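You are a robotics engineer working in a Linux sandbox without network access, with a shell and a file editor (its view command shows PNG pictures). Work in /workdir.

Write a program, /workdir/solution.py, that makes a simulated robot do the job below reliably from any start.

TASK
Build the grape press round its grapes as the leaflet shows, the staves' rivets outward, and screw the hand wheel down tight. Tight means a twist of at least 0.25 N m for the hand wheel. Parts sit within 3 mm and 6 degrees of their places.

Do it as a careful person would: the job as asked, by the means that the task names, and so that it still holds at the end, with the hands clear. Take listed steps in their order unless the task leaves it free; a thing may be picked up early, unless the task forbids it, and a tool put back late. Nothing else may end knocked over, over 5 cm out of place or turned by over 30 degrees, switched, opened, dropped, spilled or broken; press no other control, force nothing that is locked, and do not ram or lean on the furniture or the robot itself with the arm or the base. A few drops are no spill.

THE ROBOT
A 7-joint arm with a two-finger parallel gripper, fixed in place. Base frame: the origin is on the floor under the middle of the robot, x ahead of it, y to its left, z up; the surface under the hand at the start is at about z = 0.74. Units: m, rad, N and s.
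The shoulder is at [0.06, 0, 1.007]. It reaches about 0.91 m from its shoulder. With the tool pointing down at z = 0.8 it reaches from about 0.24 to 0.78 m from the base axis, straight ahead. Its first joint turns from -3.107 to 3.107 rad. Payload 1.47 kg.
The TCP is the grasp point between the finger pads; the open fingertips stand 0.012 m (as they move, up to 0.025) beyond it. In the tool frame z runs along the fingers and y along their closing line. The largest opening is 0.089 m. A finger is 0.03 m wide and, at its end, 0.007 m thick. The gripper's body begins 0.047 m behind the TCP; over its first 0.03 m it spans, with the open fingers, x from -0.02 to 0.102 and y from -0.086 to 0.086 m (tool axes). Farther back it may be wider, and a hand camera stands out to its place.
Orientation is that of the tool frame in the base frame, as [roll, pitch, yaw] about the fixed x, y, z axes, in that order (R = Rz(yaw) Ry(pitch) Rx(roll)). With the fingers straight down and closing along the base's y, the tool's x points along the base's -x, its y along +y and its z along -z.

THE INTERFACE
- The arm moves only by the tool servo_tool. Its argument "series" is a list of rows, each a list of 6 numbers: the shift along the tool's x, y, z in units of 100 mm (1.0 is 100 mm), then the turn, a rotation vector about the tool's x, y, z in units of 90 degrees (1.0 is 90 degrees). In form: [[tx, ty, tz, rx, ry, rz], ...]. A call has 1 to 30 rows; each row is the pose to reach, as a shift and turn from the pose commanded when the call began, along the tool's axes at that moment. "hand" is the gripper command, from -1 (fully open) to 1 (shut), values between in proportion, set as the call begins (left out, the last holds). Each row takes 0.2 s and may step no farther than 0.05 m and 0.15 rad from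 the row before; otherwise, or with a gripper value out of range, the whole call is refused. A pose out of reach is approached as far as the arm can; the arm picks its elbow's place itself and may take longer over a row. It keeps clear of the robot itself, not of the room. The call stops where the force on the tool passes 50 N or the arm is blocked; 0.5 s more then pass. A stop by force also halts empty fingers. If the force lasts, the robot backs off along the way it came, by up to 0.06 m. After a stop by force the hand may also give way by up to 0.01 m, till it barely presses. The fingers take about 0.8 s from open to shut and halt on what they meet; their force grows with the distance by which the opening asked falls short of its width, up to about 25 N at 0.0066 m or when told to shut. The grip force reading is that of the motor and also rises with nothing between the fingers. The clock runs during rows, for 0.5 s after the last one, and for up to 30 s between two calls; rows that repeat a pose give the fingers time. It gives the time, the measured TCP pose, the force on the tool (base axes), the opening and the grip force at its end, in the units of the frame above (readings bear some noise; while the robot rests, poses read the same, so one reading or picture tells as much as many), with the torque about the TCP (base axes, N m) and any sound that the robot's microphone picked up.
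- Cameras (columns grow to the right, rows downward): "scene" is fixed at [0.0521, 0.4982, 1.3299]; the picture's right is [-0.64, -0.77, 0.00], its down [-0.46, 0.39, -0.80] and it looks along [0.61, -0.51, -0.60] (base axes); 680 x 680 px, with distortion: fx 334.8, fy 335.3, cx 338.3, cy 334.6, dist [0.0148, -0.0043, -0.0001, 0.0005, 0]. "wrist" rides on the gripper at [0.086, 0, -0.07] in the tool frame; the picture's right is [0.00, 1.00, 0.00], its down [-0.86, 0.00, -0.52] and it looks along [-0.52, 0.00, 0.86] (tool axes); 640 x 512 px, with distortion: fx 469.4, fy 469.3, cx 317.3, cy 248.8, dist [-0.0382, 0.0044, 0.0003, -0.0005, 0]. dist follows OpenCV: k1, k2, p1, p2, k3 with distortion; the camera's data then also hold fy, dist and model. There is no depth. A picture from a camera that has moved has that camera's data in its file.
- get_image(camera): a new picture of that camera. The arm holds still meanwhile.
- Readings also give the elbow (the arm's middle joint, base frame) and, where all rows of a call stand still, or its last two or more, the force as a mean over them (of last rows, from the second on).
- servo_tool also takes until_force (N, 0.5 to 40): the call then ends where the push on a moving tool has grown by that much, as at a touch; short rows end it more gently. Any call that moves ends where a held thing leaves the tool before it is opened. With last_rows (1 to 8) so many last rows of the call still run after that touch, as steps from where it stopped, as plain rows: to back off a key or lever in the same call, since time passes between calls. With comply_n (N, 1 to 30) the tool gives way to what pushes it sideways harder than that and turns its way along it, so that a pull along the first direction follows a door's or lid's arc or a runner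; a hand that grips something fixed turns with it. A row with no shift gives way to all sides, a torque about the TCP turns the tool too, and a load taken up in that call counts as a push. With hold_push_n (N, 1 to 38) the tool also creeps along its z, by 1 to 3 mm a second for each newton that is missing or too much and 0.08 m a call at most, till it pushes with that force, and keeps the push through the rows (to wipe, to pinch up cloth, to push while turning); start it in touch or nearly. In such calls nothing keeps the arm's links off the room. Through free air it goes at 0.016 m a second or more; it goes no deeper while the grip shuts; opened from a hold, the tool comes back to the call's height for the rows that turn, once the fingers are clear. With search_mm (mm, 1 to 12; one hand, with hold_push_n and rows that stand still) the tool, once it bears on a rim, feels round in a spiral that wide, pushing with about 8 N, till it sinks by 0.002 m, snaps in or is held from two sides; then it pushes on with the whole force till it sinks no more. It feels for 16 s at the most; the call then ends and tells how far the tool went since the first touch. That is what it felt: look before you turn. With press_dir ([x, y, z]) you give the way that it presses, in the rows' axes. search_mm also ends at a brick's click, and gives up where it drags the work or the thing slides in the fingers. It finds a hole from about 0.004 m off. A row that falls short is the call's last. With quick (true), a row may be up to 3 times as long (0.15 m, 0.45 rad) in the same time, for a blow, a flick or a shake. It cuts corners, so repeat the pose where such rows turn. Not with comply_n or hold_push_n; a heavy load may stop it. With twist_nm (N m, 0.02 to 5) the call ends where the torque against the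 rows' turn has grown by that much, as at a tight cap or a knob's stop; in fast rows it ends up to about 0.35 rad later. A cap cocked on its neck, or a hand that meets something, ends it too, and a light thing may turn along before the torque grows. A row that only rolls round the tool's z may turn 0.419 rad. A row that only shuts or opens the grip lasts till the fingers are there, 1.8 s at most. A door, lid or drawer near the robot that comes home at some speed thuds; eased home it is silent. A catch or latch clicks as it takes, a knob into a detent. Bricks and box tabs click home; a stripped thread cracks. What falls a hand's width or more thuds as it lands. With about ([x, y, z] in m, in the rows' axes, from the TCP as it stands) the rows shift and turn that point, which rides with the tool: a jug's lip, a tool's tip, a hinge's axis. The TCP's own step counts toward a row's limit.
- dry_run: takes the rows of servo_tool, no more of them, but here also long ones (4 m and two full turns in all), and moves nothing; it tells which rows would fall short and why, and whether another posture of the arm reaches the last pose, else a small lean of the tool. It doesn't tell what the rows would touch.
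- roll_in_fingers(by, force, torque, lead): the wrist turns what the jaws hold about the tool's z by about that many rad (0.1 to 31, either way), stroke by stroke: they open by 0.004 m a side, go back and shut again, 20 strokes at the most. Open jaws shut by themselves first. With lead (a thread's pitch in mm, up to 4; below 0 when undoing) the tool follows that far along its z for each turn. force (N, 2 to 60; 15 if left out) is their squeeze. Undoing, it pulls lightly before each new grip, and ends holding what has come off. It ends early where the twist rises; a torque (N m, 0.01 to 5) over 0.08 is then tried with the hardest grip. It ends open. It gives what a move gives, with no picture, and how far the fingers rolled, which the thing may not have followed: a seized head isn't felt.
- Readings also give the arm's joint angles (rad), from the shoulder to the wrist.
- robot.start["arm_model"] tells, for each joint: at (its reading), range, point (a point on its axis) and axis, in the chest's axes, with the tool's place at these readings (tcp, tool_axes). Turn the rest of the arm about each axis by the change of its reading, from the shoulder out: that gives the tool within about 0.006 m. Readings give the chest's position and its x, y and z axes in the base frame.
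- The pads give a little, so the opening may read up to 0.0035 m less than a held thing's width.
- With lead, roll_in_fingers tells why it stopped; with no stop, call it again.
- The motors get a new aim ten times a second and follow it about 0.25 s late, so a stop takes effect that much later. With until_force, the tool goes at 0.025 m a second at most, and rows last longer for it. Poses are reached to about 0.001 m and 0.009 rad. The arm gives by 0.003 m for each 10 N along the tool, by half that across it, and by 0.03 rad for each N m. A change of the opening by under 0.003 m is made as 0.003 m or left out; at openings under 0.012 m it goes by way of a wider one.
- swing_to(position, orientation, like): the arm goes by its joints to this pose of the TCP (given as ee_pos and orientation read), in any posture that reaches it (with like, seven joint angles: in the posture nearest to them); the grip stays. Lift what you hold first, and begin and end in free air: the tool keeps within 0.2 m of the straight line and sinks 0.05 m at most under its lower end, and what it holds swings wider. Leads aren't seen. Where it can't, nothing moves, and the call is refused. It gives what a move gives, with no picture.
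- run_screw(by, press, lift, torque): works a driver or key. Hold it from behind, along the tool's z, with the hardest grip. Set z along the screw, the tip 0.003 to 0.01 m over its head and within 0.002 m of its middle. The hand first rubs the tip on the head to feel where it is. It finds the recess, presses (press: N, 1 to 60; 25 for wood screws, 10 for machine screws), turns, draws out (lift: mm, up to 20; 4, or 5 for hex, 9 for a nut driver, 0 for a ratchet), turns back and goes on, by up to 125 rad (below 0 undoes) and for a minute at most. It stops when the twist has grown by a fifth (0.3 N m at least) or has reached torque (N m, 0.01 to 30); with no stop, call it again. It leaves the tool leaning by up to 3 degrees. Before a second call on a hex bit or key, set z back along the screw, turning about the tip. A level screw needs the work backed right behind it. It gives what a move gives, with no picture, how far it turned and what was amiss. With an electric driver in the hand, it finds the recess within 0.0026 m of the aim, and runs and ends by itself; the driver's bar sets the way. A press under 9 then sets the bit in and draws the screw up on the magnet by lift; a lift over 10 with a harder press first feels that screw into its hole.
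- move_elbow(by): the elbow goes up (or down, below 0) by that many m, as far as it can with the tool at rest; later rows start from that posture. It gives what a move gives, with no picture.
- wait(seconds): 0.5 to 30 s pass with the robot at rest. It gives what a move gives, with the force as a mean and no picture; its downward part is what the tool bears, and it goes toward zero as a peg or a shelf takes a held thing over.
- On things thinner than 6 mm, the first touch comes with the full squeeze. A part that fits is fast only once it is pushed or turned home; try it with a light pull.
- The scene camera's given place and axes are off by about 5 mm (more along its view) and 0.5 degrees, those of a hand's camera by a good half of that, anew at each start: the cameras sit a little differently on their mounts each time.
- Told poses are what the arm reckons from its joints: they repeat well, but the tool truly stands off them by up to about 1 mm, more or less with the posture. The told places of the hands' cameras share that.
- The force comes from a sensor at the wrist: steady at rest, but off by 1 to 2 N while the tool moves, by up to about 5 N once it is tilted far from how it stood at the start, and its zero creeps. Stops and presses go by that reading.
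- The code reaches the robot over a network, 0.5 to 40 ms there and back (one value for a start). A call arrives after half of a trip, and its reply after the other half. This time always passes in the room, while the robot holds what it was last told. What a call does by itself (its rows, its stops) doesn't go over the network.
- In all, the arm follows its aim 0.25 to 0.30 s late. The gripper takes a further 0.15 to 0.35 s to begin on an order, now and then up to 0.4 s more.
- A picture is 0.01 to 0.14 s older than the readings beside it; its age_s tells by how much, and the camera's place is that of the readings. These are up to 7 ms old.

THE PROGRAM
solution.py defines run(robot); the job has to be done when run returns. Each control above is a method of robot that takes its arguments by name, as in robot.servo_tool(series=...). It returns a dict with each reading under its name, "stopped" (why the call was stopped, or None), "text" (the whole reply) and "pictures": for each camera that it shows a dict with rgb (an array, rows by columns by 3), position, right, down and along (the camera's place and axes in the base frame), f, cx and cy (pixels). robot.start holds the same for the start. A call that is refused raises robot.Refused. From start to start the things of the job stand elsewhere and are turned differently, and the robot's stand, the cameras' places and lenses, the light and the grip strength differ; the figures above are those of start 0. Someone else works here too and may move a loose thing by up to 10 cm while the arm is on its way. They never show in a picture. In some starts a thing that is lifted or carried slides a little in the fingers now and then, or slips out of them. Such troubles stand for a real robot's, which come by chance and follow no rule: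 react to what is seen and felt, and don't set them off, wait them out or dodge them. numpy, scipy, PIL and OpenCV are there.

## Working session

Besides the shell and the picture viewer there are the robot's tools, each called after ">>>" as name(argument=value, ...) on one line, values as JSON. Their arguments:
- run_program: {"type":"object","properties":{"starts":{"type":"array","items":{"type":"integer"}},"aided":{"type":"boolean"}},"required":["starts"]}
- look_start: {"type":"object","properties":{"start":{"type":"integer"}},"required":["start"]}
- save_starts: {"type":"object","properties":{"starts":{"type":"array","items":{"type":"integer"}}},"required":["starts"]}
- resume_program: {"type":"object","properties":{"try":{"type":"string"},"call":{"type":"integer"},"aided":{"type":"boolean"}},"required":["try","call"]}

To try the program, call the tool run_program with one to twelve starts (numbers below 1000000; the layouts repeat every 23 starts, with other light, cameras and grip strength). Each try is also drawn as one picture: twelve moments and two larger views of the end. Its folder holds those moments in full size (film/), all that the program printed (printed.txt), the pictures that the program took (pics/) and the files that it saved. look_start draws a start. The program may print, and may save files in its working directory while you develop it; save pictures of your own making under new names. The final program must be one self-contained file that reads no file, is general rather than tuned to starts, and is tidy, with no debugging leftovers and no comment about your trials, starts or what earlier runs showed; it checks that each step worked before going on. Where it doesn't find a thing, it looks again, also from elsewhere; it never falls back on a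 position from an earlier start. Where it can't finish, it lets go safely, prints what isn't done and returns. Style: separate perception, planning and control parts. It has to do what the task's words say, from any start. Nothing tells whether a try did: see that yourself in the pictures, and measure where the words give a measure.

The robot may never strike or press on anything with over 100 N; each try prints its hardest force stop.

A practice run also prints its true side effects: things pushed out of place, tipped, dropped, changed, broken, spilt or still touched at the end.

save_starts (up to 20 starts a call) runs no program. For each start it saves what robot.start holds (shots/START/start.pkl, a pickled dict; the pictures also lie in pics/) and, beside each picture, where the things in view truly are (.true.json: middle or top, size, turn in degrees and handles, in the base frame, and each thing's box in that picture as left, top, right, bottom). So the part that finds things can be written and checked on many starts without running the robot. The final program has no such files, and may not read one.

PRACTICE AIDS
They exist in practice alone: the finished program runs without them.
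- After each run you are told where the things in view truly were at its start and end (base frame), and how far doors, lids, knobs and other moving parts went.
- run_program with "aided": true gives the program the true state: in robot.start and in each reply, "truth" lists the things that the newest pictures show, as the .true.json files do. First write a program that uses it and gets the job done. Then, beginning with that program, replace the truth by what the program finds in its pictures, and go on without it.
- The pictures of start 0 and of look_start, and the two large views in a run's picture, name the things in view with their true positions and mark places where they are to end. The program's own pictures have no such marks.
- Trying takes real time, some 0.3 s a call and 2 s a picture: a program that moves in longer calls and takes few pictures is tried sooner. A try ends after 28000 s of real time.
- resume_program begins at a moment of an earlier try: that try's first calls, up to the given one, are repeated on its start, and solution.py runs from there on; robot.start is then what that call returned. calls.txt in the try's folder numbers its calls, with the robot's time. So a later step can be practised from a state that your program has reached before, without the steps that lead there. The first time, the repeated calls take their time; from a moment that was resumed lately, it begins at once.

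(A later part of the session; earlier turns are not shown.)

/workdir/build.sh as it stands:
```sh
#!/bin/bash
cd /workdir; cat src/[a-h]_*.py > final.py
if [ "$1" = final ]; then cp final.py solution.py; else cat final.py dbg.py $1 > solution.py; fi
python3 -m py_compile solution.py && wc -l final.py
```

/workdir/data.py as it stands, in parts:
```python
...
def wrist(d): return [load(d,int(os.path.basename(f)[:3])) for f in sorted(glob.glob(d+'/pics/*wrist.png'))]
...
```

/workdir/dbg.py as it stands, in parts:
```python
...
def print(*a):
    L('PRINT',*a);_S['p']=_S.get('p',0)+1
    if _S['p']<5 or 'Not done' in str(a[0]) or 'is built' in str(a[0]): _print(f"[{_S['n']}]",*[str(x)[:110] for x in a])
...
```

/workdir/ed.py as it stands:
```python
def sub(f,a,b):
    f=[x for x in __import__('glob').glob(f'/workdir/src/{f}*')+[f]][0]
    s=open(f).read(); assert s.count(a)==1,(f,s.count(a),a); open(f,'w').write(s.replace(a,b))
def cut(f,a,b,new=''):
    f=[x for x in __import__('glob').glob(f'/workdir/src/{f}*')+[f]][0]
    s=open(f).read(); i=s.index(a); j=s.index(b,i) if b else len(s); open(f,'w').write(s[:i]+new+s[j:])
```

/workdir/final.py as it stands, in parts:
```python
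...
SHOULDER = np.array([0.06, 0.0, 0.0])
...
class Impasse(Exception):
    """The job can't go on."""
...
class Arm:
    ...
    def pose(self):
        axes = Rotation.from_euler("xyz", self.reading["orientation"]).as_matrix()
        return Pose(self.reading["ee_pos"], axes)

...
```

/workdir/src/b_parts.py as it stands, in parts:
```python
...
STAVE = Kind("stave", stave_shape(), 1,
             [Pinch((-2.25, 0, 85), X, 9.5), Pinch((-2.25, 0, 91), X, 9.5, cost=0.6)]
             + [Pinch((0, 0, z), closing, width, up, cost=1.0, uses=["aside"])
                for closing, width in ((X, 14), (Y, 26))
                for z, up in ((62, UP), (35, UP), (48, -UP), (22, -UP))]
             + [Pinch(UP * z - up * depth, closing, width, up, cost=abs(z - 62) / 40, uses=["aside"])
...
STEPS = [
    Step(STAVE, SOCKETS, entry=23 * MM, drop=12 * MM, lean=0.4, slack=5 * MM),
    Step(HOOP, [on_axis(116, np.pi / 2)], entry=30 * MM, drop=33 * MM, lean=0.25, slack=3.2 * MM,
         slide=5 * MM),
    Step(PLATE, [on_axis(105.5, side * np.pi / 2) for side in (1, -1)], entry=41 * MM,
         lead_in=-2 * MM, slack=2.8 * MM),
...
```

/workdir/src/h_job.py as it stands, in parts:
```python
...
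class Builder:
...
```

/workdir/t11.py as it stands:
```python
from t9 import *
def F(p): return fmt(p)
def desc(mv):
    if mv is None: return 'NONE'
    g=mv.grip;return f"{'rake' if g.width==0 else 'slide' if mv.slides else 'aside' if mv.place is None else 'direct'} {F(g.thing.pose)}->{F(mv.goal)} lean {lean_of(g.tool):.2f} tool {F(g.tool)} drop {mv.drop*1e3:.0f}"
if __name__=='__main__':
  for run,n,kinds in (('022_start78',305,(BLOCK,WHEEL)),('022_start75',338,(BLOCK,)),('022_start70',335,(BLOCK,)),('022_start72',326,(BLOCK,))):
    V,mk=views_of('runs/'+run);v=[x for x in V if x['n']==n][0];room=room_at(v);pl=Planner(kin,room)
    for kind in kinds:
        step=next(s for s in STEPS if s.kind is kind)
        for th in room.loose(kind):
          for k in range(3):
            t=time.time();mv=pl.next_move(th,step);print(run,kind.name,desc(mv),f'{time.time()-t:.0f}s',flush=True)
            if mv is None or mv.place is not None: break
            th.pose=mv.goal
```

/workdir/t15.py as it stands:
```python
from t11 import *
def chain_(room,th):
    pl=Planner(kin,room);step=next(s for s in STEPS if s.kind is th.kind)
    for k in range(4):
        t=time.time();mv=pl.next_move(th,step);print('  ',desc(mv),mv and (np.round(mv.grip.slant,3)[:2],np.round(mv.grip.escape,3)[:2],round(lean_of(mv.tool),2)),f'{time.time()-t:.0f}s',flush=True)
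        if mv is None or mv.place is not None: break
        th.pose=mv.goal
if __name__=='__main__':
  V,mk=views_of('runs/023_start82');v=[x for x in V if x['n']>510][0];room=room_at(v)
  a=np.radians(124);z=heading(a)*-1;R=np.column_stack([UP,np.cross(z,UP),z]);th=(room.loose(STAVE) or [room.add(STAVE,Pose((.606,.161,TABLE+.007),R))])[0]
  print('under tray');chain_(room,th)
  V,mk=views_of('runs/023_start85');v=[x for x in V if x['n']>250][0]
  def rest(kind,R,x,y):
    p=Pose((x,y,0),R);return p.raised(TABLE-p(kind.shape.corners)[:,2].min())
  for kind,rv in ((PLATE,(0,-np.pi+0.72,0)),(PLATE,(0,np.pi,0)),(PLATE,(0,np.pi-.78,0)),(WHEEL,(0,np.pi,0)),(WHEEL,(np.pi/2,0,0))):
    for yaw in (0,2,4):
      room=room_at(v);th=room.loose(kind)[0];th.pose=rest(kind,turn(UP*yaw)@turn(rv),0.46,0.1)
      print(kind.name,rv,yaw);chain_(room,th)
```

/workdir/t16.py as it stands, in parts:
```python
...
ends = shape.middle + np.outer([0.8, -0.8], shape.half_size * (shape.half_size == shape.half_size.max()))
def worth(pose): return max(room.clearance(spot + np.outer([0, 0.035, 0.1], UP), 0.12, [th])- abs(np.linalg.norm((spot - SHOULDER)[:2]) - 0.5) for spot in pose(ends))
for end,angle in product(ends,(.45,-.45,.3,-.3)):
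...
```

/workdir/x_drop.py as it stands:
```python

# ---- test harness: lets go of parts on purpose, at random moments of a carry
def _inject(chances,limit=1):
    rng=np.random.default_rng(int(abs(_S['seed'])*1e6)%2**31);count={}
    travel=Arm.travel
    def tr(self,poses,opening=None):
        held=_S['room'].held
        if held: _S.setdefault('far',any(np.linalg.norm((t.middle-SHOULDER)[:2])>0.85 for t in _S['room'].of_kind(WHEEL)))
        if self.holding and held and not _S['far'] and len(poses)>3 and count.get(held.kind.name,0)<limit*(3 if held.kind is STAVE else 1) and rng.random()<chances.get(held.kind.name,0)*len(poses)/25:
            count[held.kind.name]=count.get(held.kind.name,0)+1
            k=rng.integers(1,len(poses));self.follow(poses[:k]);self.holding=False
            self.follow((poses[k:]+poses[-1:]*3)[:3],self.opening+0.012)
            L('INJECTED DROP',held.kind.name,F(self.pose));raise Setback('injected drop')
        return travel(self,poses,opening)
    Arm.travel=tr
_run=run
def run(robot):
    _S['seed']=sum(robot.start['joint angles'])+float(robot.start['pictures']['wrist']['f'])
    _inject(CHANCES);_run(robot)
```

```bash
cd /workdir && python3 - <<'E'
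from ed import *
sub('e_','''                       - abs(np.linalg.norm((spot - SHOULDER)[:2]) - 0.5) for spot in pose(ends))''',
'''                       - max(abs(np.linalg.norm((spot - SHOULDER)[:2]) - 0.52), 0.13) for spot in pose(ends))''')
E
sed -i '/^pl=Planner/,$d' t16.py; OMP_NUM_THREADS=1 timeout 560 python3 t16.py
```

```text
   rake (606.0,161.0,7.0,0.0)->(589.2,143.1,7.0,0.0) lean 0.80 tool (622.6,186.6,33.7,-73.1) drop 0 (array([0, 0]), array([0, 0]), 0.8) 5s
   NONE None 5s
```

```bash
cd /workdir && sed -i 's/limit\*(3 if held.kind is STAVE else 1)/LIMITS.get(held.kind.name,1)/' x_drop.py && cat > x_c.py <<'E'

CHANCES={'stave':0.35};LIMITS={'stave':5}
del STEPS[1:]
E
cat > x_s.py <<'E'

CHANCES={'stave':0.35};LIMITS={'stave':5}
_adv=Builder.advance
def _advance(self,step):
    if step.kind is not STAVE: raise Impasse('STAVES DONE')
    return _adv(self,step)
Builder.advance=_advance
E
./build.sh "x_drop.py x_s.py"
```

```text
2389 final.py
```

>>> run_program(starts=[86,87,88,89,90,91,92,93,94,95,96,97], aided=true)

```text
start 86: the program ran to its end; ended at 987 s after 515 calls; force stops 0; side effects: none; picture: runs/025_start86/film.png
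truly, at the start (base frame, m): oak stave middle [0.574, 0.206, 0.807], turned 118.0 degrees; oak stave middle [0.598, 0.162, 0.807], turned 118.0 degrees; oak stave middle [0.622, 0.118, 0.807], turned 118.0 degrees; oak stave middle [0.625, 0.233, 0.807], turned 118.0 degrees; oak stave middle [0.649, 0.189, 0.807], turned 118.0 degrees; oak stave middle [0.673, 0.145, 0.807], turned 118.0 degrees; oak stave middle [0.612, -0.17, 0.807], turned -102.0 degrees; oak stave middle [0.602, -0.219, 0.807], turned -102.0 degrees; oak stave middle [0.592, -0.268, 0.807], turned -102.0 degrees; oak stave middle [0.669, -0.181, 0.807], turned -102.0 degrees; oak stave middle [0.659, -0.23, 0.807], turned -102.0 degrees; oak stave middle [0.649, -0.279, 0.807], turned -102.0 degrees; press hoop middle [0.71, 0.443, 0.748], turned 110.0 degrees; half plate middle [0.456, 0.143, 0.758], turned -20.0 degrees; dark block middle [0.763, -0.251, 0.752], turned 35.0 degrees; half plate middle [0.459, -0.282, 0.758], turned -70.0 degrees
truly, at the end (base frame, m): oak stave middle [0.6, 0.07, 0.831], turned 90.0 degrees; oak stave middle [0.565, 0.06, 0.831], turned 120.0 degrees; oak stave middle [0.634, 0.06, 0.831], turned 60.0 degrees; oak stave middle [0.54, 0.035, 0.831], turned 150.0 degrees; oak stave middle [0.66, 0.035, 0.831], turned 30.0 degrees; oak stave middle [0.54, -0.035, 0.831], turned -150.0 degrees; oak stave middle [0.6, -0.069, 0.831], turned -90.0 degrees; oak stave middle [0.565, -0.06, 0.831], turned -120.0 degrees; oak stave middle [0.635, -0.059, 0.831], turned -60.0 degrees; oak stave middle [0.66, -0.034, 0.831], turned -29.0 degrees; oak stave middle [0.531, 0.0, 0.831], turned 179.0 degrees; oak stave middle [0.669, 0.0, 0.831], turned 0.0 degrees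; press hoop middle [0.71, 0.443, 0.748], turned 110.0 degrees; half plate middle [0.456, 0.143, 0.758], turned -20.0 degrees; dark block middle [0.763, -0.251, 0.752], turned 35.0 degrees; half plate middle [0.459, -0.282, 0.758], turned -70.0 degrees
[82] stave: there is no clear path
[82] stave: there is no clear path
[110] stave: there is no clear path
[110] stave: there is no clear path
[515] Not done: hoop, half plate, dark block, cross block, washer, hand wheel.

start 87: the program ran to its end; ended at 935 s after 511 calls; force stops 0; side effects: none; picture: runs/025_start87/film.png
truly, at the start (base frame, m): oak stave middle [0.526, 0.228, 0.807], turned 109.0 degrees; oak stave middle [0.543, 0.181, 0.807], turned 109.0 degrees; oak stave middle [0.559, 0.134, 0.807], turned 109.0 degrees; oak stave middle [0.581, 0.247, 0.807], turned 109.0 degrees; oak stave middle [0.598, 0.2, 0.807], turned 109.0 degrees; oak stave middle [0.614, 0.153, 0.807], turned 109.0 degrees; oak stave middle [0.505, -0.224, 0.807], turned -89.0 degrees; oak stave middle [0.506, -0.274, 0.807], turned -89.0 degrees; oak stave middle [0.507, -0.324, 0.807], turned -89.0 degrees; oak stave middle [0.563, -0.224, 0.807], turned -89.0 degrees; oak stave middle [0.564, -0.274, 0.807], turned -89.0 degrees; oak stave middle [0.565, -0.324, 0.807], turned -89.0 degrees; press hoop middle [0.363, 0.175, 0.748], turned -99.0 degrees; half plate middle [0.313, -0.178, 0.758], turned -13.0 degrees; dark block middle [0.432, -0.435, 0.752], turned -22.0 degrees; half plate middle [0.36, -0.33, 0.758], turned -104.0 degrees
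truly, at the end (base frame, m): oak stave middle [0.535, 0.01, 0.831], turned 60.0 degrees; oak stave middle [0.5, 0.019, 0.831], turned 90.0 degrees; oak stave middle [0.465, 0.011, 0.831], turned 120.0 degrees; oak stave middle [0.43, -0.049, 0.831], turned -180.0 degrees; oak stave middle [0.44, -0.015, 0.831], turned 151.0 degrees; oak stave middle [0.569, -0.05, 0.831], turned 0.0 degrees; oak stave middle [0.5, -0.119, 0.831], turned -90.0 degrees; oak stave middle [0.465, -0.11, 0.831], turned -120.0 degrees; oak stave middle [0.535, -0.11, 0.831], turned -60.0 degrees; oak stave middle [0.56, -0.015, 0.831], turned 31.0 degrees; oak stave middle [0.44, -0.085, 0.831], turned -150.0 degrees; oak stave middle [0.56, -0.084, 0.831], turned -30.0 degrees; press hoop middle [0.363, 0.175, 0.748], turned -99.0 degrees; half plate middle [0.313, -0.178, 0.758], turned -13.0 degrees; dark block middle [0.432, -0.435, 0.752], turned -22.0 degrees; half plate middle [0.36, -0.332, 0.758], turned -100.0 degrees
[131] stave: injected drop
[179] stave: injected drop
[244] stave: injected drop
[310] stave: injected drop
[511] Not done: hoop, half plate, dark block, cross block, washer, hand wheel.

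start 88: the program ran to its end; ended at 885 s after 468 calls; force stops 0; side effects: none; picture: runs/025_start88/film.png
truly, at the start (base frame, m): oak stave middle [0.632, 0.226, 0.807], turned 76.0 degrees; oak stave middle [0.62, 0.178, 0.807], turned 76.0 degrees; oak stave middle [0.608, 0.13, 0.807], turned 76.0 degrees; oak stave middle [0.688, 0.212, 0.807], turned 76.0 degrees; oak stave middle [0.676, 0.164, 0.807], turned 76.0 degrees; oak stave middle [0.664, 0.115, 0.807], turned 76.0 degrees; oak stave middle [0.612, -0.134, 0.807], turned -105.0 degrees; oak stave middle [0.6, -0.183, 0.807], turned -105.0 degrees; oak stave middle [0.587, -0.231, 0.807], turned -105.0 degrees; oak stave middle [0.668, -0.149, 0.807], turned -105.0 degrees; oak stave middle [0.656, -0.197, 0.807], turned -105.0 degrees; oak stave middle [0.643, -0.246, 0.807], turned -105.0 degrees; press hoop middle [0.426, 0.254, 0.748], turned -82.0 degrees; half plate middle [0.382, -0.139, 0.758], turned 92.0 degrees; dark block middle [0.391, -0.416, 0.752], turned -131.0 degrees; half plate middle [0.465, -0.3, 0.758], turned 110.0 degrees
truly, at the end (base frame, m): oak stave middle [0.49, 0.035, 0.831], turned 150.0 degrees; oak stave middle [0.585, 0.06, 0.831], turned 60.0 degrees; oak stave middle [0.55, 0.069, 0.831], turned 90.0 degrees; oak stave middle [0.48, 0.001, 0.831], turned -180.0 degrees; oak stave middle [0.619, 0.0, 0.831], turned 1.0 degrees; oak stave middle [0.61, 0.035, 0.831], turned 30.0 degrees; oak stave middle [0.55, -0.069, 0.831], turned -90.0 degrees; oak stave middle [0.515, 0.061, 0.831], turned 120.0 degrees; oak stave middle [0.515, -0.06, 0.831], turned -120.0 degrees; oak stave middle [0.585, -0.06, 0.831], turned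 -60.0 degrees; oak stave middle [0.49, -0.035, 0.831], turned -150.0 degrees; oak stave middle [0.61, -0.034, 0.831], turned -30.0 degrees; press hoop middle [0.426, 0.254, 0.748], turned -82.0 degrees; half plate middle [0.382, -0.139, 0.758], turned 92.0 degrees; dark block middle [0.391, -0.416, 0.752], turned -131.0 degrees; half plate middle [0.465, -0.3, 0.758], turned 110.0 degrees
[61] stave: injected drop
[93] stave: injected drop
[138] stave: injected drop
[172] stave: injected drop
[468] Not done: hoop, half plate, dark block, cross block, washer, hand wheel.

start 89: the program ran to its end; ended at 933 s after 496 calls; force stops 0; side effects: none; picture: runs/025_start89/film.png
truly, at the start (base frame, m): oak stave middle [0.602, 0.301, 0.807], turned 99.0 degrees; oak stave middle [0.61, 0.252, 0.807], turned 99.0 degrees; oak stave middle [0.618, 0.202, 0.807], turned 99.0 degrees; oak stave middle [0.66, 0.31, 0.807], turned 99.0 degrees; oak stave middle [0.668, 0.261, 0.807], turned 99.0 degrees; oak stave middle [0.675, 0.211, 0.807], turned 99.0 degrees; oak stave middle [0.607, -0.071, 0.807], turned -76.0 degrees; oak stave middle [0.619, -0.119, 0.807], turned -76.0 degrees; oak stave middle [0.631, -0.168, 0.807], turned -76.0 degrees; oak stave middle [0.664, -0.057, 0.807], turned -76.0 degrees; oak stave middle [0.676, -0.105, 0.807], turned -76.0 degrees; oak stave middle [0.688, -0.154, 0.807], turned -76.0 degrees; press hoop middle [0.462, 0.286, 0.748], turned 100.0 degrees; half plate middle [0.458, -0.054, 0.758], turned 155.0 degrees; dark block middle [0.626, -0.332, 0.752], turned 128.0 degrees; half plate middle [0.423, -0.477, 0.758], turned -19.0 degrees
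truly, at the end (base frame, m): oak stave middle [0.635, 0.11, 0.831], turned 60.0 degrees; oak stave middle [0.565, 0.111, 0.831], turned 121.0 degrees; oak stave middle [0.6, 0.12, 0.831], turned 90.0 degrees; oak stave middle [0.66, 0.085, 0.831], turned 30.0 degrees; oak stave middle [0.531, 0.05, 0.831], turned 180.0 degrees; oak stave middle [0.54, 0.085, 0.831], turned 150.0 degrees; oak stave middle [0.6, -0.019, 0.831], turned -90.0 degrees; oak stave middle [0.565, -0.01, 0.831], turned -120.0 degrees; oak stave middle [0.635, -0.009, 0.831], turned -60.0 degrees; oak stave middle [0.66, 0.016, 0.831], turned -30.0 degrees; oak stave middle [0.54, 0.015, 0.831], turned -150.0 degrees; oak stave middle [0.669, 0.051, 0.831], turned 0.0 degrees; press hoop middle [0.462, 0.286, 0.748], turned 100.0 degrees; half plate middle [0.458, -0.054, 0.758], turned 155.0 degrees; dark block middle [0.626, -0.332, 0.752], turned 128.0 degrees; half plate middle [0.423, -0.477, 0.758], turned -19.0 degrees
[62] stave: injected drop
[265] stave: injected drop
[311] stave: injected drop
[363] stave: no grip was found
[496] Not done: hoop, half plate, dark block, cross block, washer, hand wheel.

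start 90: the program ran to its end; ended at 955 s after 508 calls; force stops 0; side effects: none; picture: runs/025_start90/film.png
truly, at the start (base frame, m): oak stave middle [0.65, 0.321, 0.807], turned 100.0 degrees; oak stave middle [0.658, 0.271, 0.807], turned 100.0 degrees; oak stave middle [0.667, 0.222, 0.807], turned 100.0 degrees; oak stave middle [0.707, 0.331, 0.807], turned 100.0 degrees; oak stave middle [0.715, 0.281, 0.807], turned 100.0 degrees; oak stave middle [0.724, 0.232, 0.807], turned 100.0 degrees; oak stave middle [0.609, -0.137, 0.807], turned -90.0 degrees; oak stave middle [0.61, -0.187, 0.807], turned -90.0 degrees; oak stave middle [0.61, -0.237, 0.807], turned -90.0 degrees; oak stave middle [0.667, -0.136, 0.807], turned -90.0 degrees; oak stave middle [0.668, -0.186, 0.807], turned -90.0 degrees; oak stave middle [0.668, -0.236, 0.807], turned -90.0 degrees; press hoop middle [0.49, 0.274, 0.748], turned 71.0 degrees; half plate middle [0.455, -0.128, 0.758], turned 154.0 degrees; dark block middle [0.783, -0.307, 0.752], turned 89.0 degrees; half plate middle [0.428, -0.27, 0.758], turned 102.0 degrees
truly, at the end (base frame, m): oak stave middle [0.635, 0.06, 0.831], turned 60.0 degrees; oak stave middle [0.565, 0.06, 0.831], turned 120.0 degrees; oak stave middle [0.6, 0.069, 0.831], turned 90.0 degrees; oak stave middle [0.531, 0.0, 0.831], turned -180.0 degrees; oak stave middle [0.66, 0.035, 0.831], turned 30.0 degrees; oak stave middle [0.54, 0.035, 0.831], turned 150.0 degrees; oak stave middle [0.635, -0.06, 0.831], turned -60.0 degrees; oak stave middle [0.6, -0.07, 0.831], turned -90.0 degrees; oak stave middle [0.565, -0.06, 0.831], turned -120.0 degrees; oak stave middle [0.669, 0.0, 0.831], turned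 0.0 degrees; oak stave middle [0.54, -0.035, 0.831], turned -150.0 degrees; oak stave middle [0.661, -0.035, 0.831], turned -30.0 degrees; press hoop middle [0.49, 0.274, 0.748], turned 71.0 degrees; half plate middle [0.455, -0.128, 0.758], turned 154.0 degrees; dark block middle [0.783, -0.307, 0.752], turned 89.0 degrees; half plate middle [0.428, -0.27, 0.758], turned 102.0 degrees
[46] stave: injected drop
[110] stave: injected drop
[140] stave: injected drop
[203] stave: the fingers closed to 0 mm
[508] Not done: hoop, half plate, dark block, cross block, washer, hand wheel.

start 91: the program ran to its end; ended at 1304 s after 575 calls; force stops 0; side effects: none; picture: runs/025_start91/film.png
truly, at the start (base frame, m): oak stave middle [0.583, 0.24, 0.807], turned 100.0 degrees; oak stave middle [0.591, 0.19, 0.807], turned 100.0 degrees; oak stave middle [0.599, 0.141, 0.807], turned 100.0 degrees; oak stave middle [0.64, 0.249, 0.807], turned 100.0 degrees; oak stave middle [0.648, 0.2, 0.807], turned 100.0 degrees; oak stave middle [0.656, 0.151, 0.807], turned 100.0 degrees; oak stave middle [0.572, -0.145, 0.807], turned -82.0 degrees; oak stave middle [0.579, -0.194, 0.807], turned -82.0 degrees; oak stave middle [0.586, -0.244, 0.807], turned -82.0 degrees; oak stave middle [0.63, -0.137, 0.807], turned -82.0 degrees; oak stave middle [0.637, -0.187, 0.807], turned -82.0 degrees; oak stave middle [0.643, -0.236, 0.807], turned -82.0 degrees; press hoop middle [0.416, 0.251, 0.748], turned -171.0 degrees; half plate middle [0.363, -0.109, 0.758], turned 11.0 degrees; dark block middle [0.569, -0.49, 0.752], turned -39.0 degrees; half plate middle [0.508, -0.322, 0.758], turned -83.0 degrees
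truly, at the end (base frame, m): oak stave middle [0.585, 0.06, 0.831], turned 60.0 degrees; oak stave middle [0.515, 0.061, 0.831], turned 120.0 degrees; oak stave middle [0.55, 0.07, 0.831], turned 90.0 degrees; oak stave middle [0.481, 0.0, 0.831], turned -180.0 degrees; oak stave middle [0.61, 0.035, 0.831], turned 30.0 degrees; oak stave middle [0.49, 0.035, 0.831], turned 150.0 degrees; oak stave middle [0.55, -0.069, 0.831], turned -90.0 degrees; oak stave middle [0.516, -0.06, 0.831], turned -120.0 degrees; oak stave middle [0.585, -0.06, 0.831], turned -60.0 degrees; oak stave middle [0.562, -0.106, 0.747], turned -167.0 degrees; oak stave middle [0.49, -0.035, 0.831], turned -150.0 degrees; oak stave middle [0.61, -0.034, 0.831], turned -30.0 degrees; press hoop middle [0.416, 0.251, 0.748], turned -171.0 degrees; half plate middle [0.363, -0.109, 0.758], turned 11.0 degrees; dark block middle [0.569, -0.49, 0.752], turned -39.0 degrees; half plate middle [0.508, -0.322, 0.758], turned -83.0 degrees
[139] stave: injected drop
[260] stave: no grip was found
[284] stave: no grip was found
[308] stave: no grip was found
[575] Not done: stave, hoop, half plate, dark block, cross block, washer, hand wheel.

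start 92: the program ran to its end; ended at 908 s after 491 calls; force stops 0; side effects: none; picture: runs/025_start92/film.png
truly, at the start (base frame, m): oak stave middle [0.591, 0.344, 0.807], turned 85.0 degrees; oak stave middle [0.586, 0.294, 0.807], turned 85.0 degrees; oak stave middle [0.581, 0.244, 0.807], turned 85.0 degrees; oak stave middle [0.648, 0.339, 0.807], turned 85.0 degrees; oak stave middle [0.644, 0.289, 0.807], turned 85.0 degrees; oak stave middle [0.639, 0.239, 0.807], turned 85.0 degrees; oak stave middle [0.589, -0.093, 0.807], turned -107.0 degrees; oak stave middle [0.575, -0.141, 0.807], turned -107.0 degrees; oak stave middle [0.561, -0.189, 0.807], turned -107.0 degrees; oak stave middle [0.645, -0.11, 0.807], turned -107.0 degrees; oak stave middle [0.631, -0.158, 0.807], turned -107.0 degrees; oak stave middle [0.616, -0.206, 0.807], turned -107.0 degrees; press hoop middle [0.414, 0.199, 0.748], turned 106.0 degrees; half plate middle [0.374, -0.05, 0.758], turned 41.0 degrees; dark block middle [0.564, -0.414, 0.752], turned 132.0 degrees; half plate middle [0.449, -0.195, 0.758], turned -177.0 degrees
truly, at the end (base frame, m): oak stave middle [0.49, 0.085, 0.831], turned 150.0 degrees; oak stave middle [0.515, 0.11, 0.831], turned 121.0 degrees; oak stave middle [0.55, 0.119, 0.831], turned 90.0 degrees; oak stave middle [0.48, 0.05, 0.831], turned -180.0 degrees; oak stave middle [0.61, 0.085, 0.831], turned 30.0 degrees; oak stave middle [0.585, 0.111, 0.831], turned 60.0 degrees; oak stave middle [0.584, -0.01, 0.831], turned -60.0 degrees; oak stave middle [0.55, -0.019, 0.831], turned -90.0 degrees; oak stave middle [0.515, -0.01, 0.831], turned -120.0 degrees; oak stave middle [0.619, 0.05, 0.831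], turned 0.0 degrees; oak stave middle [0.49, 0.016, 0.831], turned -149.0 degrees; oak stave middle [0.61, 0.016, 0.831], turned -30.0 degrees; press hoop middle [0.414, 0.199, 0.748], turned 106.0 degrees; half plate middle [0.374, -0.05, 0.758], turned 41.0 degrees; dark block middle [0.564, -0.414, 0.752], turned 132.0 degrees; half plate middle [0.448, -0.196, 0.758], turned 180.0 degrees
[62] stave: injected drop
[93] stave: injected drop
[123] stave: injected drop
[233] stave: injected drop
[491] Not done: hoop, half plate, dark block, cross block, washer, hand wheel.

start 93: the program ran to its end; ended at 893 s after 479 calls; force stops 0; side effects: none; picture: runs/025_start93/film.png
truly, at the start (base frame, m): oak stave middle [0.616, 0.283, 0.807], turned 87.0 degrees; oak stave middle [0.613, 0.234, 0.807], turned 87.0 degrees; oak stave middle [0.61, 0.184, 0.807], turned 87.0 degrees; oak stave middle [0.674, 0.28, 0.807], turned 87.0 degrees; oak stave middle [0.671, 0.23, 0.807], turned 87.0 degrees; oak stave middle [0.668, 0.18, 0.807], turned 87.0 degrees; oak stave middle [0.642, -0.196, 0.807], turned -76.0 degrees; oak stave middle [0.654, -0.245, 0.807], turned -76.0 degrees; oak stave middle [0.667, -0.293, 0.807], turned -76.0 degrees; oak stave middle [0.698, -0.182, 0.807], turned -76.0 degrees; oak stave middle [0.711, -0.23, 0.807], turned -76.0 degrees; oak stave middle [0.723, -0.279, 0.807], turned -76.0 degrees; press hoop middle [0.459, 0.271, 0.748], turned -80.0 degrees; half plate middle [0.437, -0.11, 0.758], turned -129.0 degrees; dark block middle [0.56, -0.235, 0.752], turned 134.0 degrees; half plate middle [0.422, -0.274, 0.758], turned -60.0 degrees
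truly, at the end (base frame, m): oak stave middle [0.635, 0.06, 0.831], turned 60.0 degrees; oak stave middle [0.566, 0.06, 0.831], turned 120.0 degrees; oak stave middle [0.6, 0.07, 0.831], turned 90.0 degrees; oak stave middle [0.669, 0.0, 0.831], turned 0.0 degrees; oak stave middle [0.66, 0.035, 0.831], turned 30.0 degrees; oak stave middle [0.54, 0.035, 0.831], turned 150.0 degrees; oak stave middle [0.6, -0.07, 0.831], turned -90.0 degrees; oak stave middle [0.565, -0.06, 0.831], turned -120.0 degrees; oak stave middle [0.54, -0.035, 0.831], turned -150.0 degrees; oak stave middle [0.634, -0.06, 0.831], turned -60.0 degrees; oak stave middle [0.66, -0.034, 0.831], turned -30.0 degrees; oak stave middle [0.53, 0.0, 0.831], turned -180.0 degrees; press hoop middle [0.459, 0.271, 0.748], turned -80.0 degrees; half plate middle [0.437, -0.11, 0.758], turned -129.0 degrees; dark block middle [0.564, -0.238, 0.752], turned 134.0 degrees; half plate middle [0.422, -0.274, 0.758], turned -60.0 degrees
[175] stave: injected drop
[229] stave: injected drop
[261] stave: injected drop
[327] stave: injected drop
[479] Not done: hoop, half plate, dark block, cross block, washer, hand wheel.

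start 94: the program ran to its end; ended at 3284 s after 1705 calls; force stops 0; side effects: none; picture: runs/025_start94/film.png
truly, at the start (base frame, m): oak stave middle [0.582, 0.28, 0.807], turned 114.0 degrees; oak stave middle [0.602, 0.234, 0.807], turned 114.0 degrees; oak stave middle [0.622, 0.189, 0.807], turned 114.0 degrees; oak stave middle [0.635, 0.303, 0.807], turned 114.0 degrees; oak stave middle [0.655, 0.258, 0.807], turned 114.0 degrees; oak stave middle [0.675, 0.212, 0.807], turned 114.0 degrees; oak stave middle [0.537, -0.108, 0.807], turned -89.0 degrees; oak stave middle [0.537, -0.158, 0.807], turned -89.0 degrees; oak stave middle [0.538, -0.208, 0.807], turned -89.0 degrees; oak stave middle [0.595, -0.107, 0.807], turned -89.0 degrees; oak stave middle [0.595, -0.157, 0.807], turned -89.0 degrees; oak stave middle [0.596, -0.207, 0.807], turned -89.0 degrees; press hoop middle [0.43, 0.291, 0.748], turned -90.0 degrees; half plate middle [0.37, -0.023, 0.758], turned -118.0 degrees; dark block middle [0.408, -0.21, 0.752], turned -19.0 degrees; half plate middle [0.402, -0.134, 0.758], turned -96.0 degrees
truly, at the end (base frame, m): oak stave middle [0.582, 0.28, 0.807], turned 114.0 degrees; oak stave middle [0.602, 0.234, 0.807], turned 114.0 degrees; oak stave middle [0.622, 0.189, 0.807], turned 114.0 degrees; oak stave middle [0.635, 0.303, 0.807], turned 114.0 degrees; oak stave middle [0.655, 0.258, 0.807], turned 114.0 degrees; oak stave middle [0.675, 0.212, 0.807], turned 114.0 degrees; oak stave middle [0.55, -0.019, 0.831], turned -91.0 degrees; oak stave middle [0.515, -0.01, 0.831], turned -120.0 degrees; oak stave middle [0.585, -0.01, 0.831], turned -60.0 degrees; oak stave middle [0.715, 0.039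, 0.755], turned 163.0 degrees; oak stave middle [0.595, -0.157, 0.807], turned -89.0 degrees; oak stave middle [0.596, -0.207, 0.807], turned -89.0 degrees; press hoop middle [0.43, 0.291, 0.748], turned -90.0 degrees; half plate middle [0.37, -0.023, 0.758], turned -118.0 degrees; dark block middle [0.408, -0.21, 0.752], turned -19.0 degrees; half plate middle [0.402, -0.134, 0.758], turned -96.0 degrees
[62] stave: the part left the fingers
[91] stave: the fingers closed to 9 mm
[151] stave: injected drop
[199] stave: injected drop
[1705] Not done: stave, hoop, half plate, dark block, cross block, washer, hand wheel.

start 95: the program ran to its end; ended at 916 s after 494 calls; force stops 0; side effects: none; picture: runs/025_start95/film.png
truly, at the start (base frame, m): oak stave middle [0.583, 0.214, 0.807], turned 64.0 degrees; oak stave middle [0.561, 0.169, 0.807], turned 64.0 degrees; oak stave middle [0.539, 0.124, 0.807], turned 64.0 degrees; oak stave middle [0.635, 0.188, 0.807], turned 64.0 degrees; oak stave middle [0.613, 0.143, 0.807], turned 64.0 degrees; oak stave middle [0.591, 0.099, 0.807], turned 64.0 degrees; oak stave middle [0.53, -0.225, 0.807], turned -70.0 degrees; oak stave middle [0.547, -0.272, 0.807], turned -70.0 degrees; oak stave middle [0.564, -0.319, 0.807], turned -70.0 degrees; oak stave middle [0.585, -0.206, 0.807], turned -70.0 degrees; oak stave middle [0.602, -0.253, 0.807], turned -70.0 degrees; oak stave middle [0.619, -0.3, 0.807], turned -70.0 degrees; press hoop middle [0.328, 0.227, 0.748], turned -99.0 degrees; half plate middle [0.345, -0.133, 0.758], turned 130.0 degrees; dark block middle [0.301, -0.332, 0.752], turned -122.0 degrees; half plate middle [0.407, -0.325, 0.758], turned 175.0 degrees
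truly, at the end (base frame, m): oak stave middle [0.56, -0.016, 0.831], turned 30.0 degrees; oak stave middle [0.465, 0.01, 0.831], turned 120.0 degrees; oak stave middle [0.5, 0.02, 0.831], turned 90.0 degrees; oak stave middle [0.43, -0.05, 0.831], turned -180.0 degrees; oak stave middle [0.44, -0.015, 0.831], turned 150.0 degrees; oak stave middle [0.535, 0.01, 0.831], turned 60.0 degrees; oak stave middle [0.5, -0.119, 0.831], turned -90.0 degrees; oak stave middle [0.465, -0.11, 0.831], turned -120.0 degrees; oak stave middle [0.44, -0.085, 0.831], turned -150.0 degrees; oak stave middle [0.535, -0.11, 0.831], turned -60.0 degrees; oak stave middle [0.57, -0.05, 0.831], turned 0.0 degrees; oak stave middle [0.56, -0.085, 0.831], turned -30.0 degrees; press hoop middle [0.328, 0.227, 0.748], turned -99.0 degrees; half plate middle [0.345, -0.133, 0.758], turned 130.0 degrees; dark block middle [0.301, -0.332, 0.752], turned -122.0 degrees; half plate middle [0.407, -0.325, 0.758], turned 175.0 degrees
[193] stave: injected drop
[258] stave: injected drop
[333] stave: injected drop
[378] stave: injected drop
[494] Not done: hoop, half plate, dark block, cross block, washer, hand wheel.

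start 96: the program ran to its end; ended at 1017 s after 560 calls; force stops 0; side effects: none; picture: runs/025_start96/film.png
truly, at the start (base frame, m): oak stave middle [0.495, 0.426, 0.807], turned 99.0 degrees; oak stave middle [0.502, 0.376, 0.807], turned 99.0 degrees; oak stave middle [0.51, 0.327, 0.807], turned 99.0 degrees; oak stave middle [0.552, 0.435, 0.807], turned 99.0 degrees; oak stave middle [0.56, 0.385, 0.807], turned 99.0 degrees; oak stave middle [0.567, 0.336, 0.807], turned 99.0 degrees; oak stave middle [0.535, 0.085, 0.807], turned -89.0 degrees; oak stave middle [0.536, 0.035, 0.807], turned -89.0 degrees; oak stave middle [0.536, -0.015, 0.807], turned -89.0 degrees; oak stave middle [0.593, 0.086, 0.807], turned -89.0 degrees; oak stave middle [0.594, 0.036, 0.807], turned -89.0 degrees; oak stave middle [0.594, -0.014, 0.807], turned -89.0 degrees; press hoop middle [0.326, 0.443, 0.748], turned -163.0 degrees; half plate middle [0.341, 0.088, 0.758], turned 94.0 degrees; dark block middle [0.351, -0.195, 0.752], turned -64.0 degrees; half plate middle [0.359, -0.024, 0.758], turned 84.0 degrees
truly, at the end (base frame, m): oak stave middle [0.495, 0.426, 0.807], turned 99.0 degrees; oak stave middle [0.502, 0.376, 0.807], turned 99.0 degrees; oak stave middle [0.51, 0.327, 0.807], turned 99.0 degrees; oak stave middle [0.552, 0.435, 0.807], turned 99.0 degrees; oak stave middle [0.56, 0.385, 0.807], turned 99.0 degrees; oak stave middle [0.567, 0.336, 0.807], turned 99.0 degrees; oak stave middle [0.466, 0.26, 0.831], turned 120.0 degrees; oak stave middle [0.5, 0.131, 0.831], turned -90.0 degrees; oak stave middle [0.535, 0.14, 0.831], turned -60.0 degrees; oak stave middle [0.593, 0.086, 0.807], turned -89.0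 degrees; oak stave middle [0.594, 0.036, 0.807], turned -89.0 degrees; oak stave middle [0.53, -0.038, 0.77], turned -89.0 degrees; press hoop middle [0.326, 0.443, 0.748], turned -163.0 degrees; half plate middle [0.341, 0.088, 0.758], turned 94.0 degrees; dark block middle [0.351, -0.195, 0.752], turned -64.0 degrees; half plate middle [0.359, -0.024, 0.758], turned 84.0 degrees
[81] stave: injected drop
[127] stave: injected drop
[174] stave: injected drop
[239] stave: injected drop
[560] Not done: stave, hoop, half plate, dark block, cross block, washer, hand wheel.

start 97: the program ran to its end; ended at 44 s after 40 calls; force stops 0; side effects: none; picture: runs/025_start97/film.png
truly, at the start (base frame, m): oak stave middle [0.692, 0.345, 0.807], turned 59.0 degrees; oak stave middle [0.666, 0.303, 0.807], turned 59.0 degrees; oak stave middle [0.64, 0.26, 0.807], turned 59.0 degrees; oak stave middle [0.741, 0.315, 0.807], turned 59.0 degrees; oak stave middle [0.715, 0.273, 0.807], turned 59.0 degrees; oak stave middle [0.69, 0.23, 0.807], turned 59.0 degrees; oak stave middle [0.642, -0.108, 0.807], turned -88.0 degrees; oak stave middle [0.643, -0.158, 0.807], turned -88.0 degrees; oak stave middle [0.645, -0.208, 0.807], turned -88.0 degrees; oak stave middle [0.7, -0.106, 0.807], turned -88.0 degrees; oak stave middle [0.701, -0.156, 0.807], turned -88.0 degrees; oak stave middle [0.703, -0.206, 0.807], turned -88.0 degrees; press hoop middle [0.486, 0.283, 0.748], turned -85.0 degrees; half plate middle [0.459, -0.059, 0.758], turned 157.0 degrees; dark block middle [0.536, -0.194, 0.752], turned -56.0 degrees; half plate middle [0.557, -0.368, 0.758], turned 15.0 degrees
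truly, at the end (base frame, m): oak stave middle [0.692, 0.345, 0.807], turned 59.0 degrees; oak stave middle [0.666, 0.303, 0.807], turned 59.0 degrees; oak stave middle [0.64, 0.26, 0.807], turned 59.0 degrees; oak stave middle [0.741, 0.315, 0.807], turned 59.0 degrees; oak stave middle [0.715, 0.273, 0.807], turned 59.0 degrees; oak stave middle [0.69, 0.23, 0.807], turned 59.0 degrees; oak stave middle [0.642, -0.108, 0.807], turned -88.0 degrees; oak stave middle [0.643, -0.158, 0.807], turned -88.0 degrees; oak stave middle [0.645, -0.208, 0.807], turned -88.0 degrees; oak stave middle [0.7, -0.106, 0.807], turned -88.0 degrees; oak stave middle [0.701, -0.156, 0.807], turned -88.0 degrees; oak stave middle [0.703, -0.206, 0.807], turned -88.0 degrees; press hoop middle [0.486, 0.283, 0.748], turned -85.0 degrees; half plate middle [0.459, -0.059, 0.758], turned 157.0 degrees; dark block middle [0.536, -0.194, 0.752], turned -56.0 degrees; half plate middle [0.557, -0.368, 0.758], turned 15.0 degrees
  return _methods._mean(a, axis=axis, dtype=dtype,
  ret = um.true_divide(
[38] the press and its two racks weren't found
[40] Not done: stave, hoop, half plate, dark block, cross block, washer, hand wheel.
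```

```bash
cd /workdir && python3 - <<'E'
import cv2,numpy as np,glob
fs=sorted(glob.glob('runs/025_start97/pics/*wrist.png'))
ims=[cv2.resize(cv2.imread(f),(320,256)) for f in fs[1:7]]
cv2.imwrite('v/a.png',np.vstack([np.hstack(ims[:3]),np.hstack(ims[3:])]))
import os
for d in sorted(glob.glob('runs/02*')):
    fs=sorted(glob.glob(d+'/pics/*wrist.png'))[1:10]
    if len(fs)<9 or not d.startswith(('runs/025','runs/023','runs/022')): continue
    px=np.vstack([cv2.resize(cv2.imread(f)[...,::-1],(80,64),interpolation=cv2.INTER_AREA)[:38] for f in fs]).reshape(-1,3).astype(float)
    s=np.ptp(np.log(px+5),axis=1);print(d[5:],np.median(px,axis=0),(s<.25).mean().round(2),np.median(s).round(2),end=' | ')
E
```

```text
022_start68 [128. 119. 117.] 0.77 0.03 | 022_start69 [133. 131. 126.] 0.79 0.05 | 022_start70 [119. 107.  98.] 0.71 0.14 | 022_start72 [137. 135. 134.] 0.81 0.04 | 022_start74 [108.  99.  90.] 0.7 0.11 | 022_start75 [142. 139. 148.] 0.84 0.12 | 022_start76 [119. 111. 105.] 0.76 0.08 | 022_start78 [108. 101.  96.] 0.73 0.06 | 023_start101 [124. 112. 101.] 0.69 0.14 | 023_start124 [132. 121. 119.] 0.73 0.05 | 023_start80 [120. 111. 101.] 0.71 0.08 | 023_start81 [125. 119. 116.] 0.78 0.03 | 023_start82 [108. 104. 101.] 0.77 0.02 | 023_start83 [139. 136. 136.] 0.79 0.06 | 023_start84 [148. 138. 129.] 0.8 0.1 | 023_start85 [145. 132. 123.] 0.71 0.12 | 025_start86 [108. 102. 101.] 0.76 0.02 | 025_start87 [142. 137. 129.] 0.8 0.07 | 025_start88 [141. 143. 150.] 0.81 0.13 | 025_start89 [117. 104.  97.] 0.72 0.08 | 025_start90 [161.  159.  158.5] 0.76 0.05 | 025_start91 [127. 114. 109.] 0.75 0.09 | 025_start92 [115. 109. 108.] 0.78 0.03 | 025_start93 [112. 107.  99.] 0.74 0.07 | 025_start94 [109. 113. 116.] 0.82 0.13 | 025_start95 [127. 113.  99.] 0.66 0.21 | 025_start96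 [124. 120. 116.] 0.77 0.05 | 025_start97 [160. 110.  89.] 0.0 0.51 | 
```

View /workdir/v/a.png

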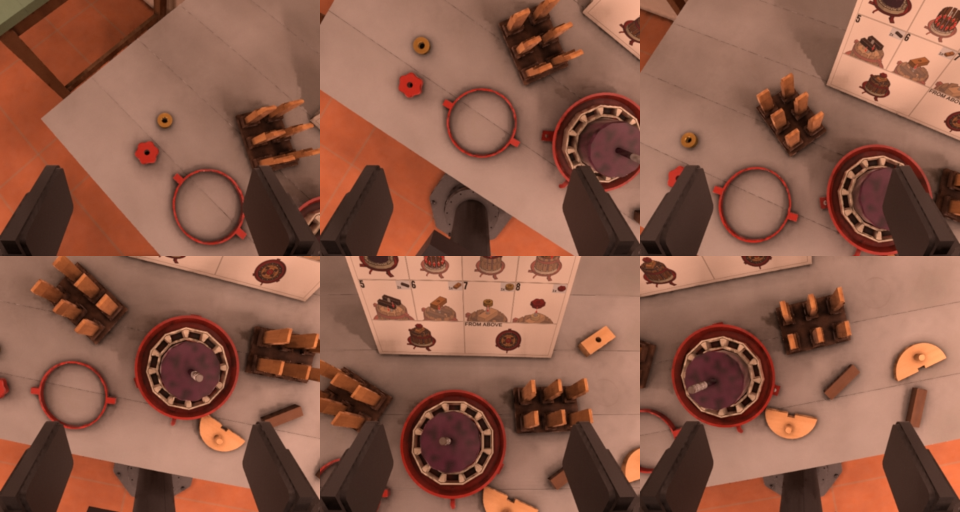

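>>> save_starts(starts=[97,200,201,202,203,204,205,206,207,208,209,210,211,212,213,214,215,216,217,218])

```text
shots/97: start.pkl, pics/000_scene.true.json, pics/000_wrist.true.json
shots/200: start.pkl, pics/000_scene.true.json, pics/000_wrist.true.json
shots/201: start.pkl, pics/000_scene.true.json, pics/000_wrist.true.json
shots/202: start.pkl, pics/000_scene.true.json, pics/000_wrist.true.json
shots/203: start.pkl, pics/000_scene.true.json, pics/000_wrist.true.json
shots/204: start.pkl, pics/000_scene.true.json, pics/000_wrist.true.json
shots/205: start.pkl, pics/000_scene.true.json, pics/000_wrist.true.json
shots/206: start.pkl, pics/000_scene.true.json, pics/000_wrist.true.json
shots/207: start.pkl, pics/000_scene.true.json, pics/000_wrist.true.json
shots/208: start.pkl, pics/000_scene.true.json, pics/000_wrist.true.json
shots/209: start.pkl, pics/000_scene.true.json, pics/000_wrist.true.json
shots/210: start.pkl, pics/000_scene.true.json, pics/000_wrist.true.json
shots/211: start.pkl, pics/000_scene.true.json, pics/000_wrist.true.json
shots/212: start.pkl, pics/000_scene.true.json, pics/000_wrist.true.json
shots/213: start.pkl, pics/000_scene.true.json, pics/000_wrist.true.json
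shots/214: start.pkl, pics/000_scene.true.json, pics/000_wrist.true.json
shots/215: start.pkl, pics/000_scene.true.json, pics/000_wrist.true.json
shots/216: start.pkl, pics/000_scene.true.json, pics/000_wrist.true.json
shots/217: start.pkl, pics/000_scene.true.json, pics/000_wrist.true.json
shots/218: start.pkl, pics/000_scene.true.json, pics/000_wrist.true.json
```

>>> save_starts(starts=[219,220,221,222,223,224,225,226,227,228,229,230,231,232,233,234,235,236,237,238])

```text
shots/219: start.pkl, pics/000_scene.true.json, pics/000_wrist.true.json
shots/220: start.pkl, pics/000_scene.true.json, pics/000_wrist.true.json
shots/221: start.pkl, pics/000_scene.true.json, pics/000_wrist.true.json
shots/222: start.pkl, pics/000_scene.true.json, pics/000_wrist.true.json
shots/223: start.pkl, pics/000_scene.true.json, pics/000_wrist.true.json
shots/224: start.pkl, pics/000_scene.true.json, pics/000_wrist.true.json
shots/225: start.pkl, pics/000_scene.true.json, pics/000_wrist.true.json
shots/226: start.pkl, pics/000_scene.true.json, pics/000_wrist.true.json
shots/227: start.pkl, pics/000_scene.true.json, pics/000_wrist.true.json
shots/228: start.pkl, pics/000_scene.true.json, pics/000_wrist.true.json
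shots/229: start.pkl, pics/000_scene.true.json, pics/000_wrist.true.json
shots/230: start.pkl, pics/000_scene.true.json, pics/000_wrist.true.json
shots/231: start.pkl, pics/000_scene.true.json, pics/000_wrist.true.json
shots/232: start.pkl, pics/000_scene.true.json, pics/000_wrist.true.json
shots/233: start.pkl, pics/000_scene.true.json, pics/000_wrist.true.json
shots/234: start.pkl, pics/000_scene.true.json, pics/000_wrist.true.json
shots/235: start.pkl, pics/000_scene.true.json, pics/000_wrist.true.json
shots/236: start.pkl, pics/000_scene.true.json, pics/000_wrist.true.json
shots/237: start.pkl, pics/000_scene.true.json, pics/000_wrist.true.json
shots/238: start.pkl, pics/000_scene.true.json, pics/000_wrist.true.json
```

>>> save_starts(starts=[239,240,241,242,243,244,245,246,247,248,249,250,251,252,253,254,255,256,257,258])

```text
shots/239: start.pkl, pics/000_scene.true.json, pics/000_wrist.true.json
shots/240: start.pkl, pics/000_scene.true.json, pics/000_wrist.true.json
shots/241: start.pkl, pics/000_scene.true.json, pics/000_wrist.true.json
shots/242: start.pkl, pics/000_scene.true.json, pics/000_wrist.true.json
shots/243: start.pkl, pics/000_scene.true.json, pics/000_wrist.true.json
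shots/244: start.pkl, pics/000_scene.true.json, pics/000_wrist.true.json
shots/245: start.pkl, pics/000_scene.true.json, pics/000_wrist.true.json
shots/246: start.pkl, pics/000_scene.true.json, pics/000_wrist.true.json
shots/247: start.pkl, pics/000_scene.true.json, pics/000_wrist.true.json
shots/248: start.pkl, pics/000_scene.true.json, pics/000_wrist.true.json
shots/249: start.pkl, pics/000_scene.true.json, pics/000_wrist.true.json
shots/250: start.pkl, pics/000_scene.true.json, pics/000_wrist.true.json
shots/251: start.pkl, pics/000_scene.true.json, pics/000_wrist.true.json
shots/252: start.pkl, pics/000_scene.true.json, pics/000_wrist.true.json
shots/253: start.pkl, pics/000_scene.true.json, pics/000_wrist.true.json
shots/254: start.pkl, pics/000_scene.true.json, pics/000_wrist.true.json
shots/255: start.pkl, pics/000_scene.true.json, pics/000_wrist.true.json
shots/256: start.pkl, pics/000_scene.true.json, pics/000_wrist.true.json
shots/257: start.pkl, pics/000_scene.true.json, pics/000_wrist.true.json
shots/258: start.pkl, pics/000_scene.true.json, pics/000_wrist.true.json
```

```bash
cd /workdir && python3 - <<'E'
import cv2,numpy as np,glob
ims=[];rows=[]
for s in [97]+list(range(200,259)):
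    im=cv2.imread(f'shots/{s}/pics/000_wrist.png');t=cv2.resize(im,(160,128),interpolation=cv2.INTER_AREA)
    cv2.putText(t,str(s),(2,12),0,.45,(0,255,0));ims.append(t)
cv2.imwrite('v/a.png',np.vstack([np.hstack(ims[k:k+10]) for k in range(0,60,10)]))
E
```

```text
(no output)
```

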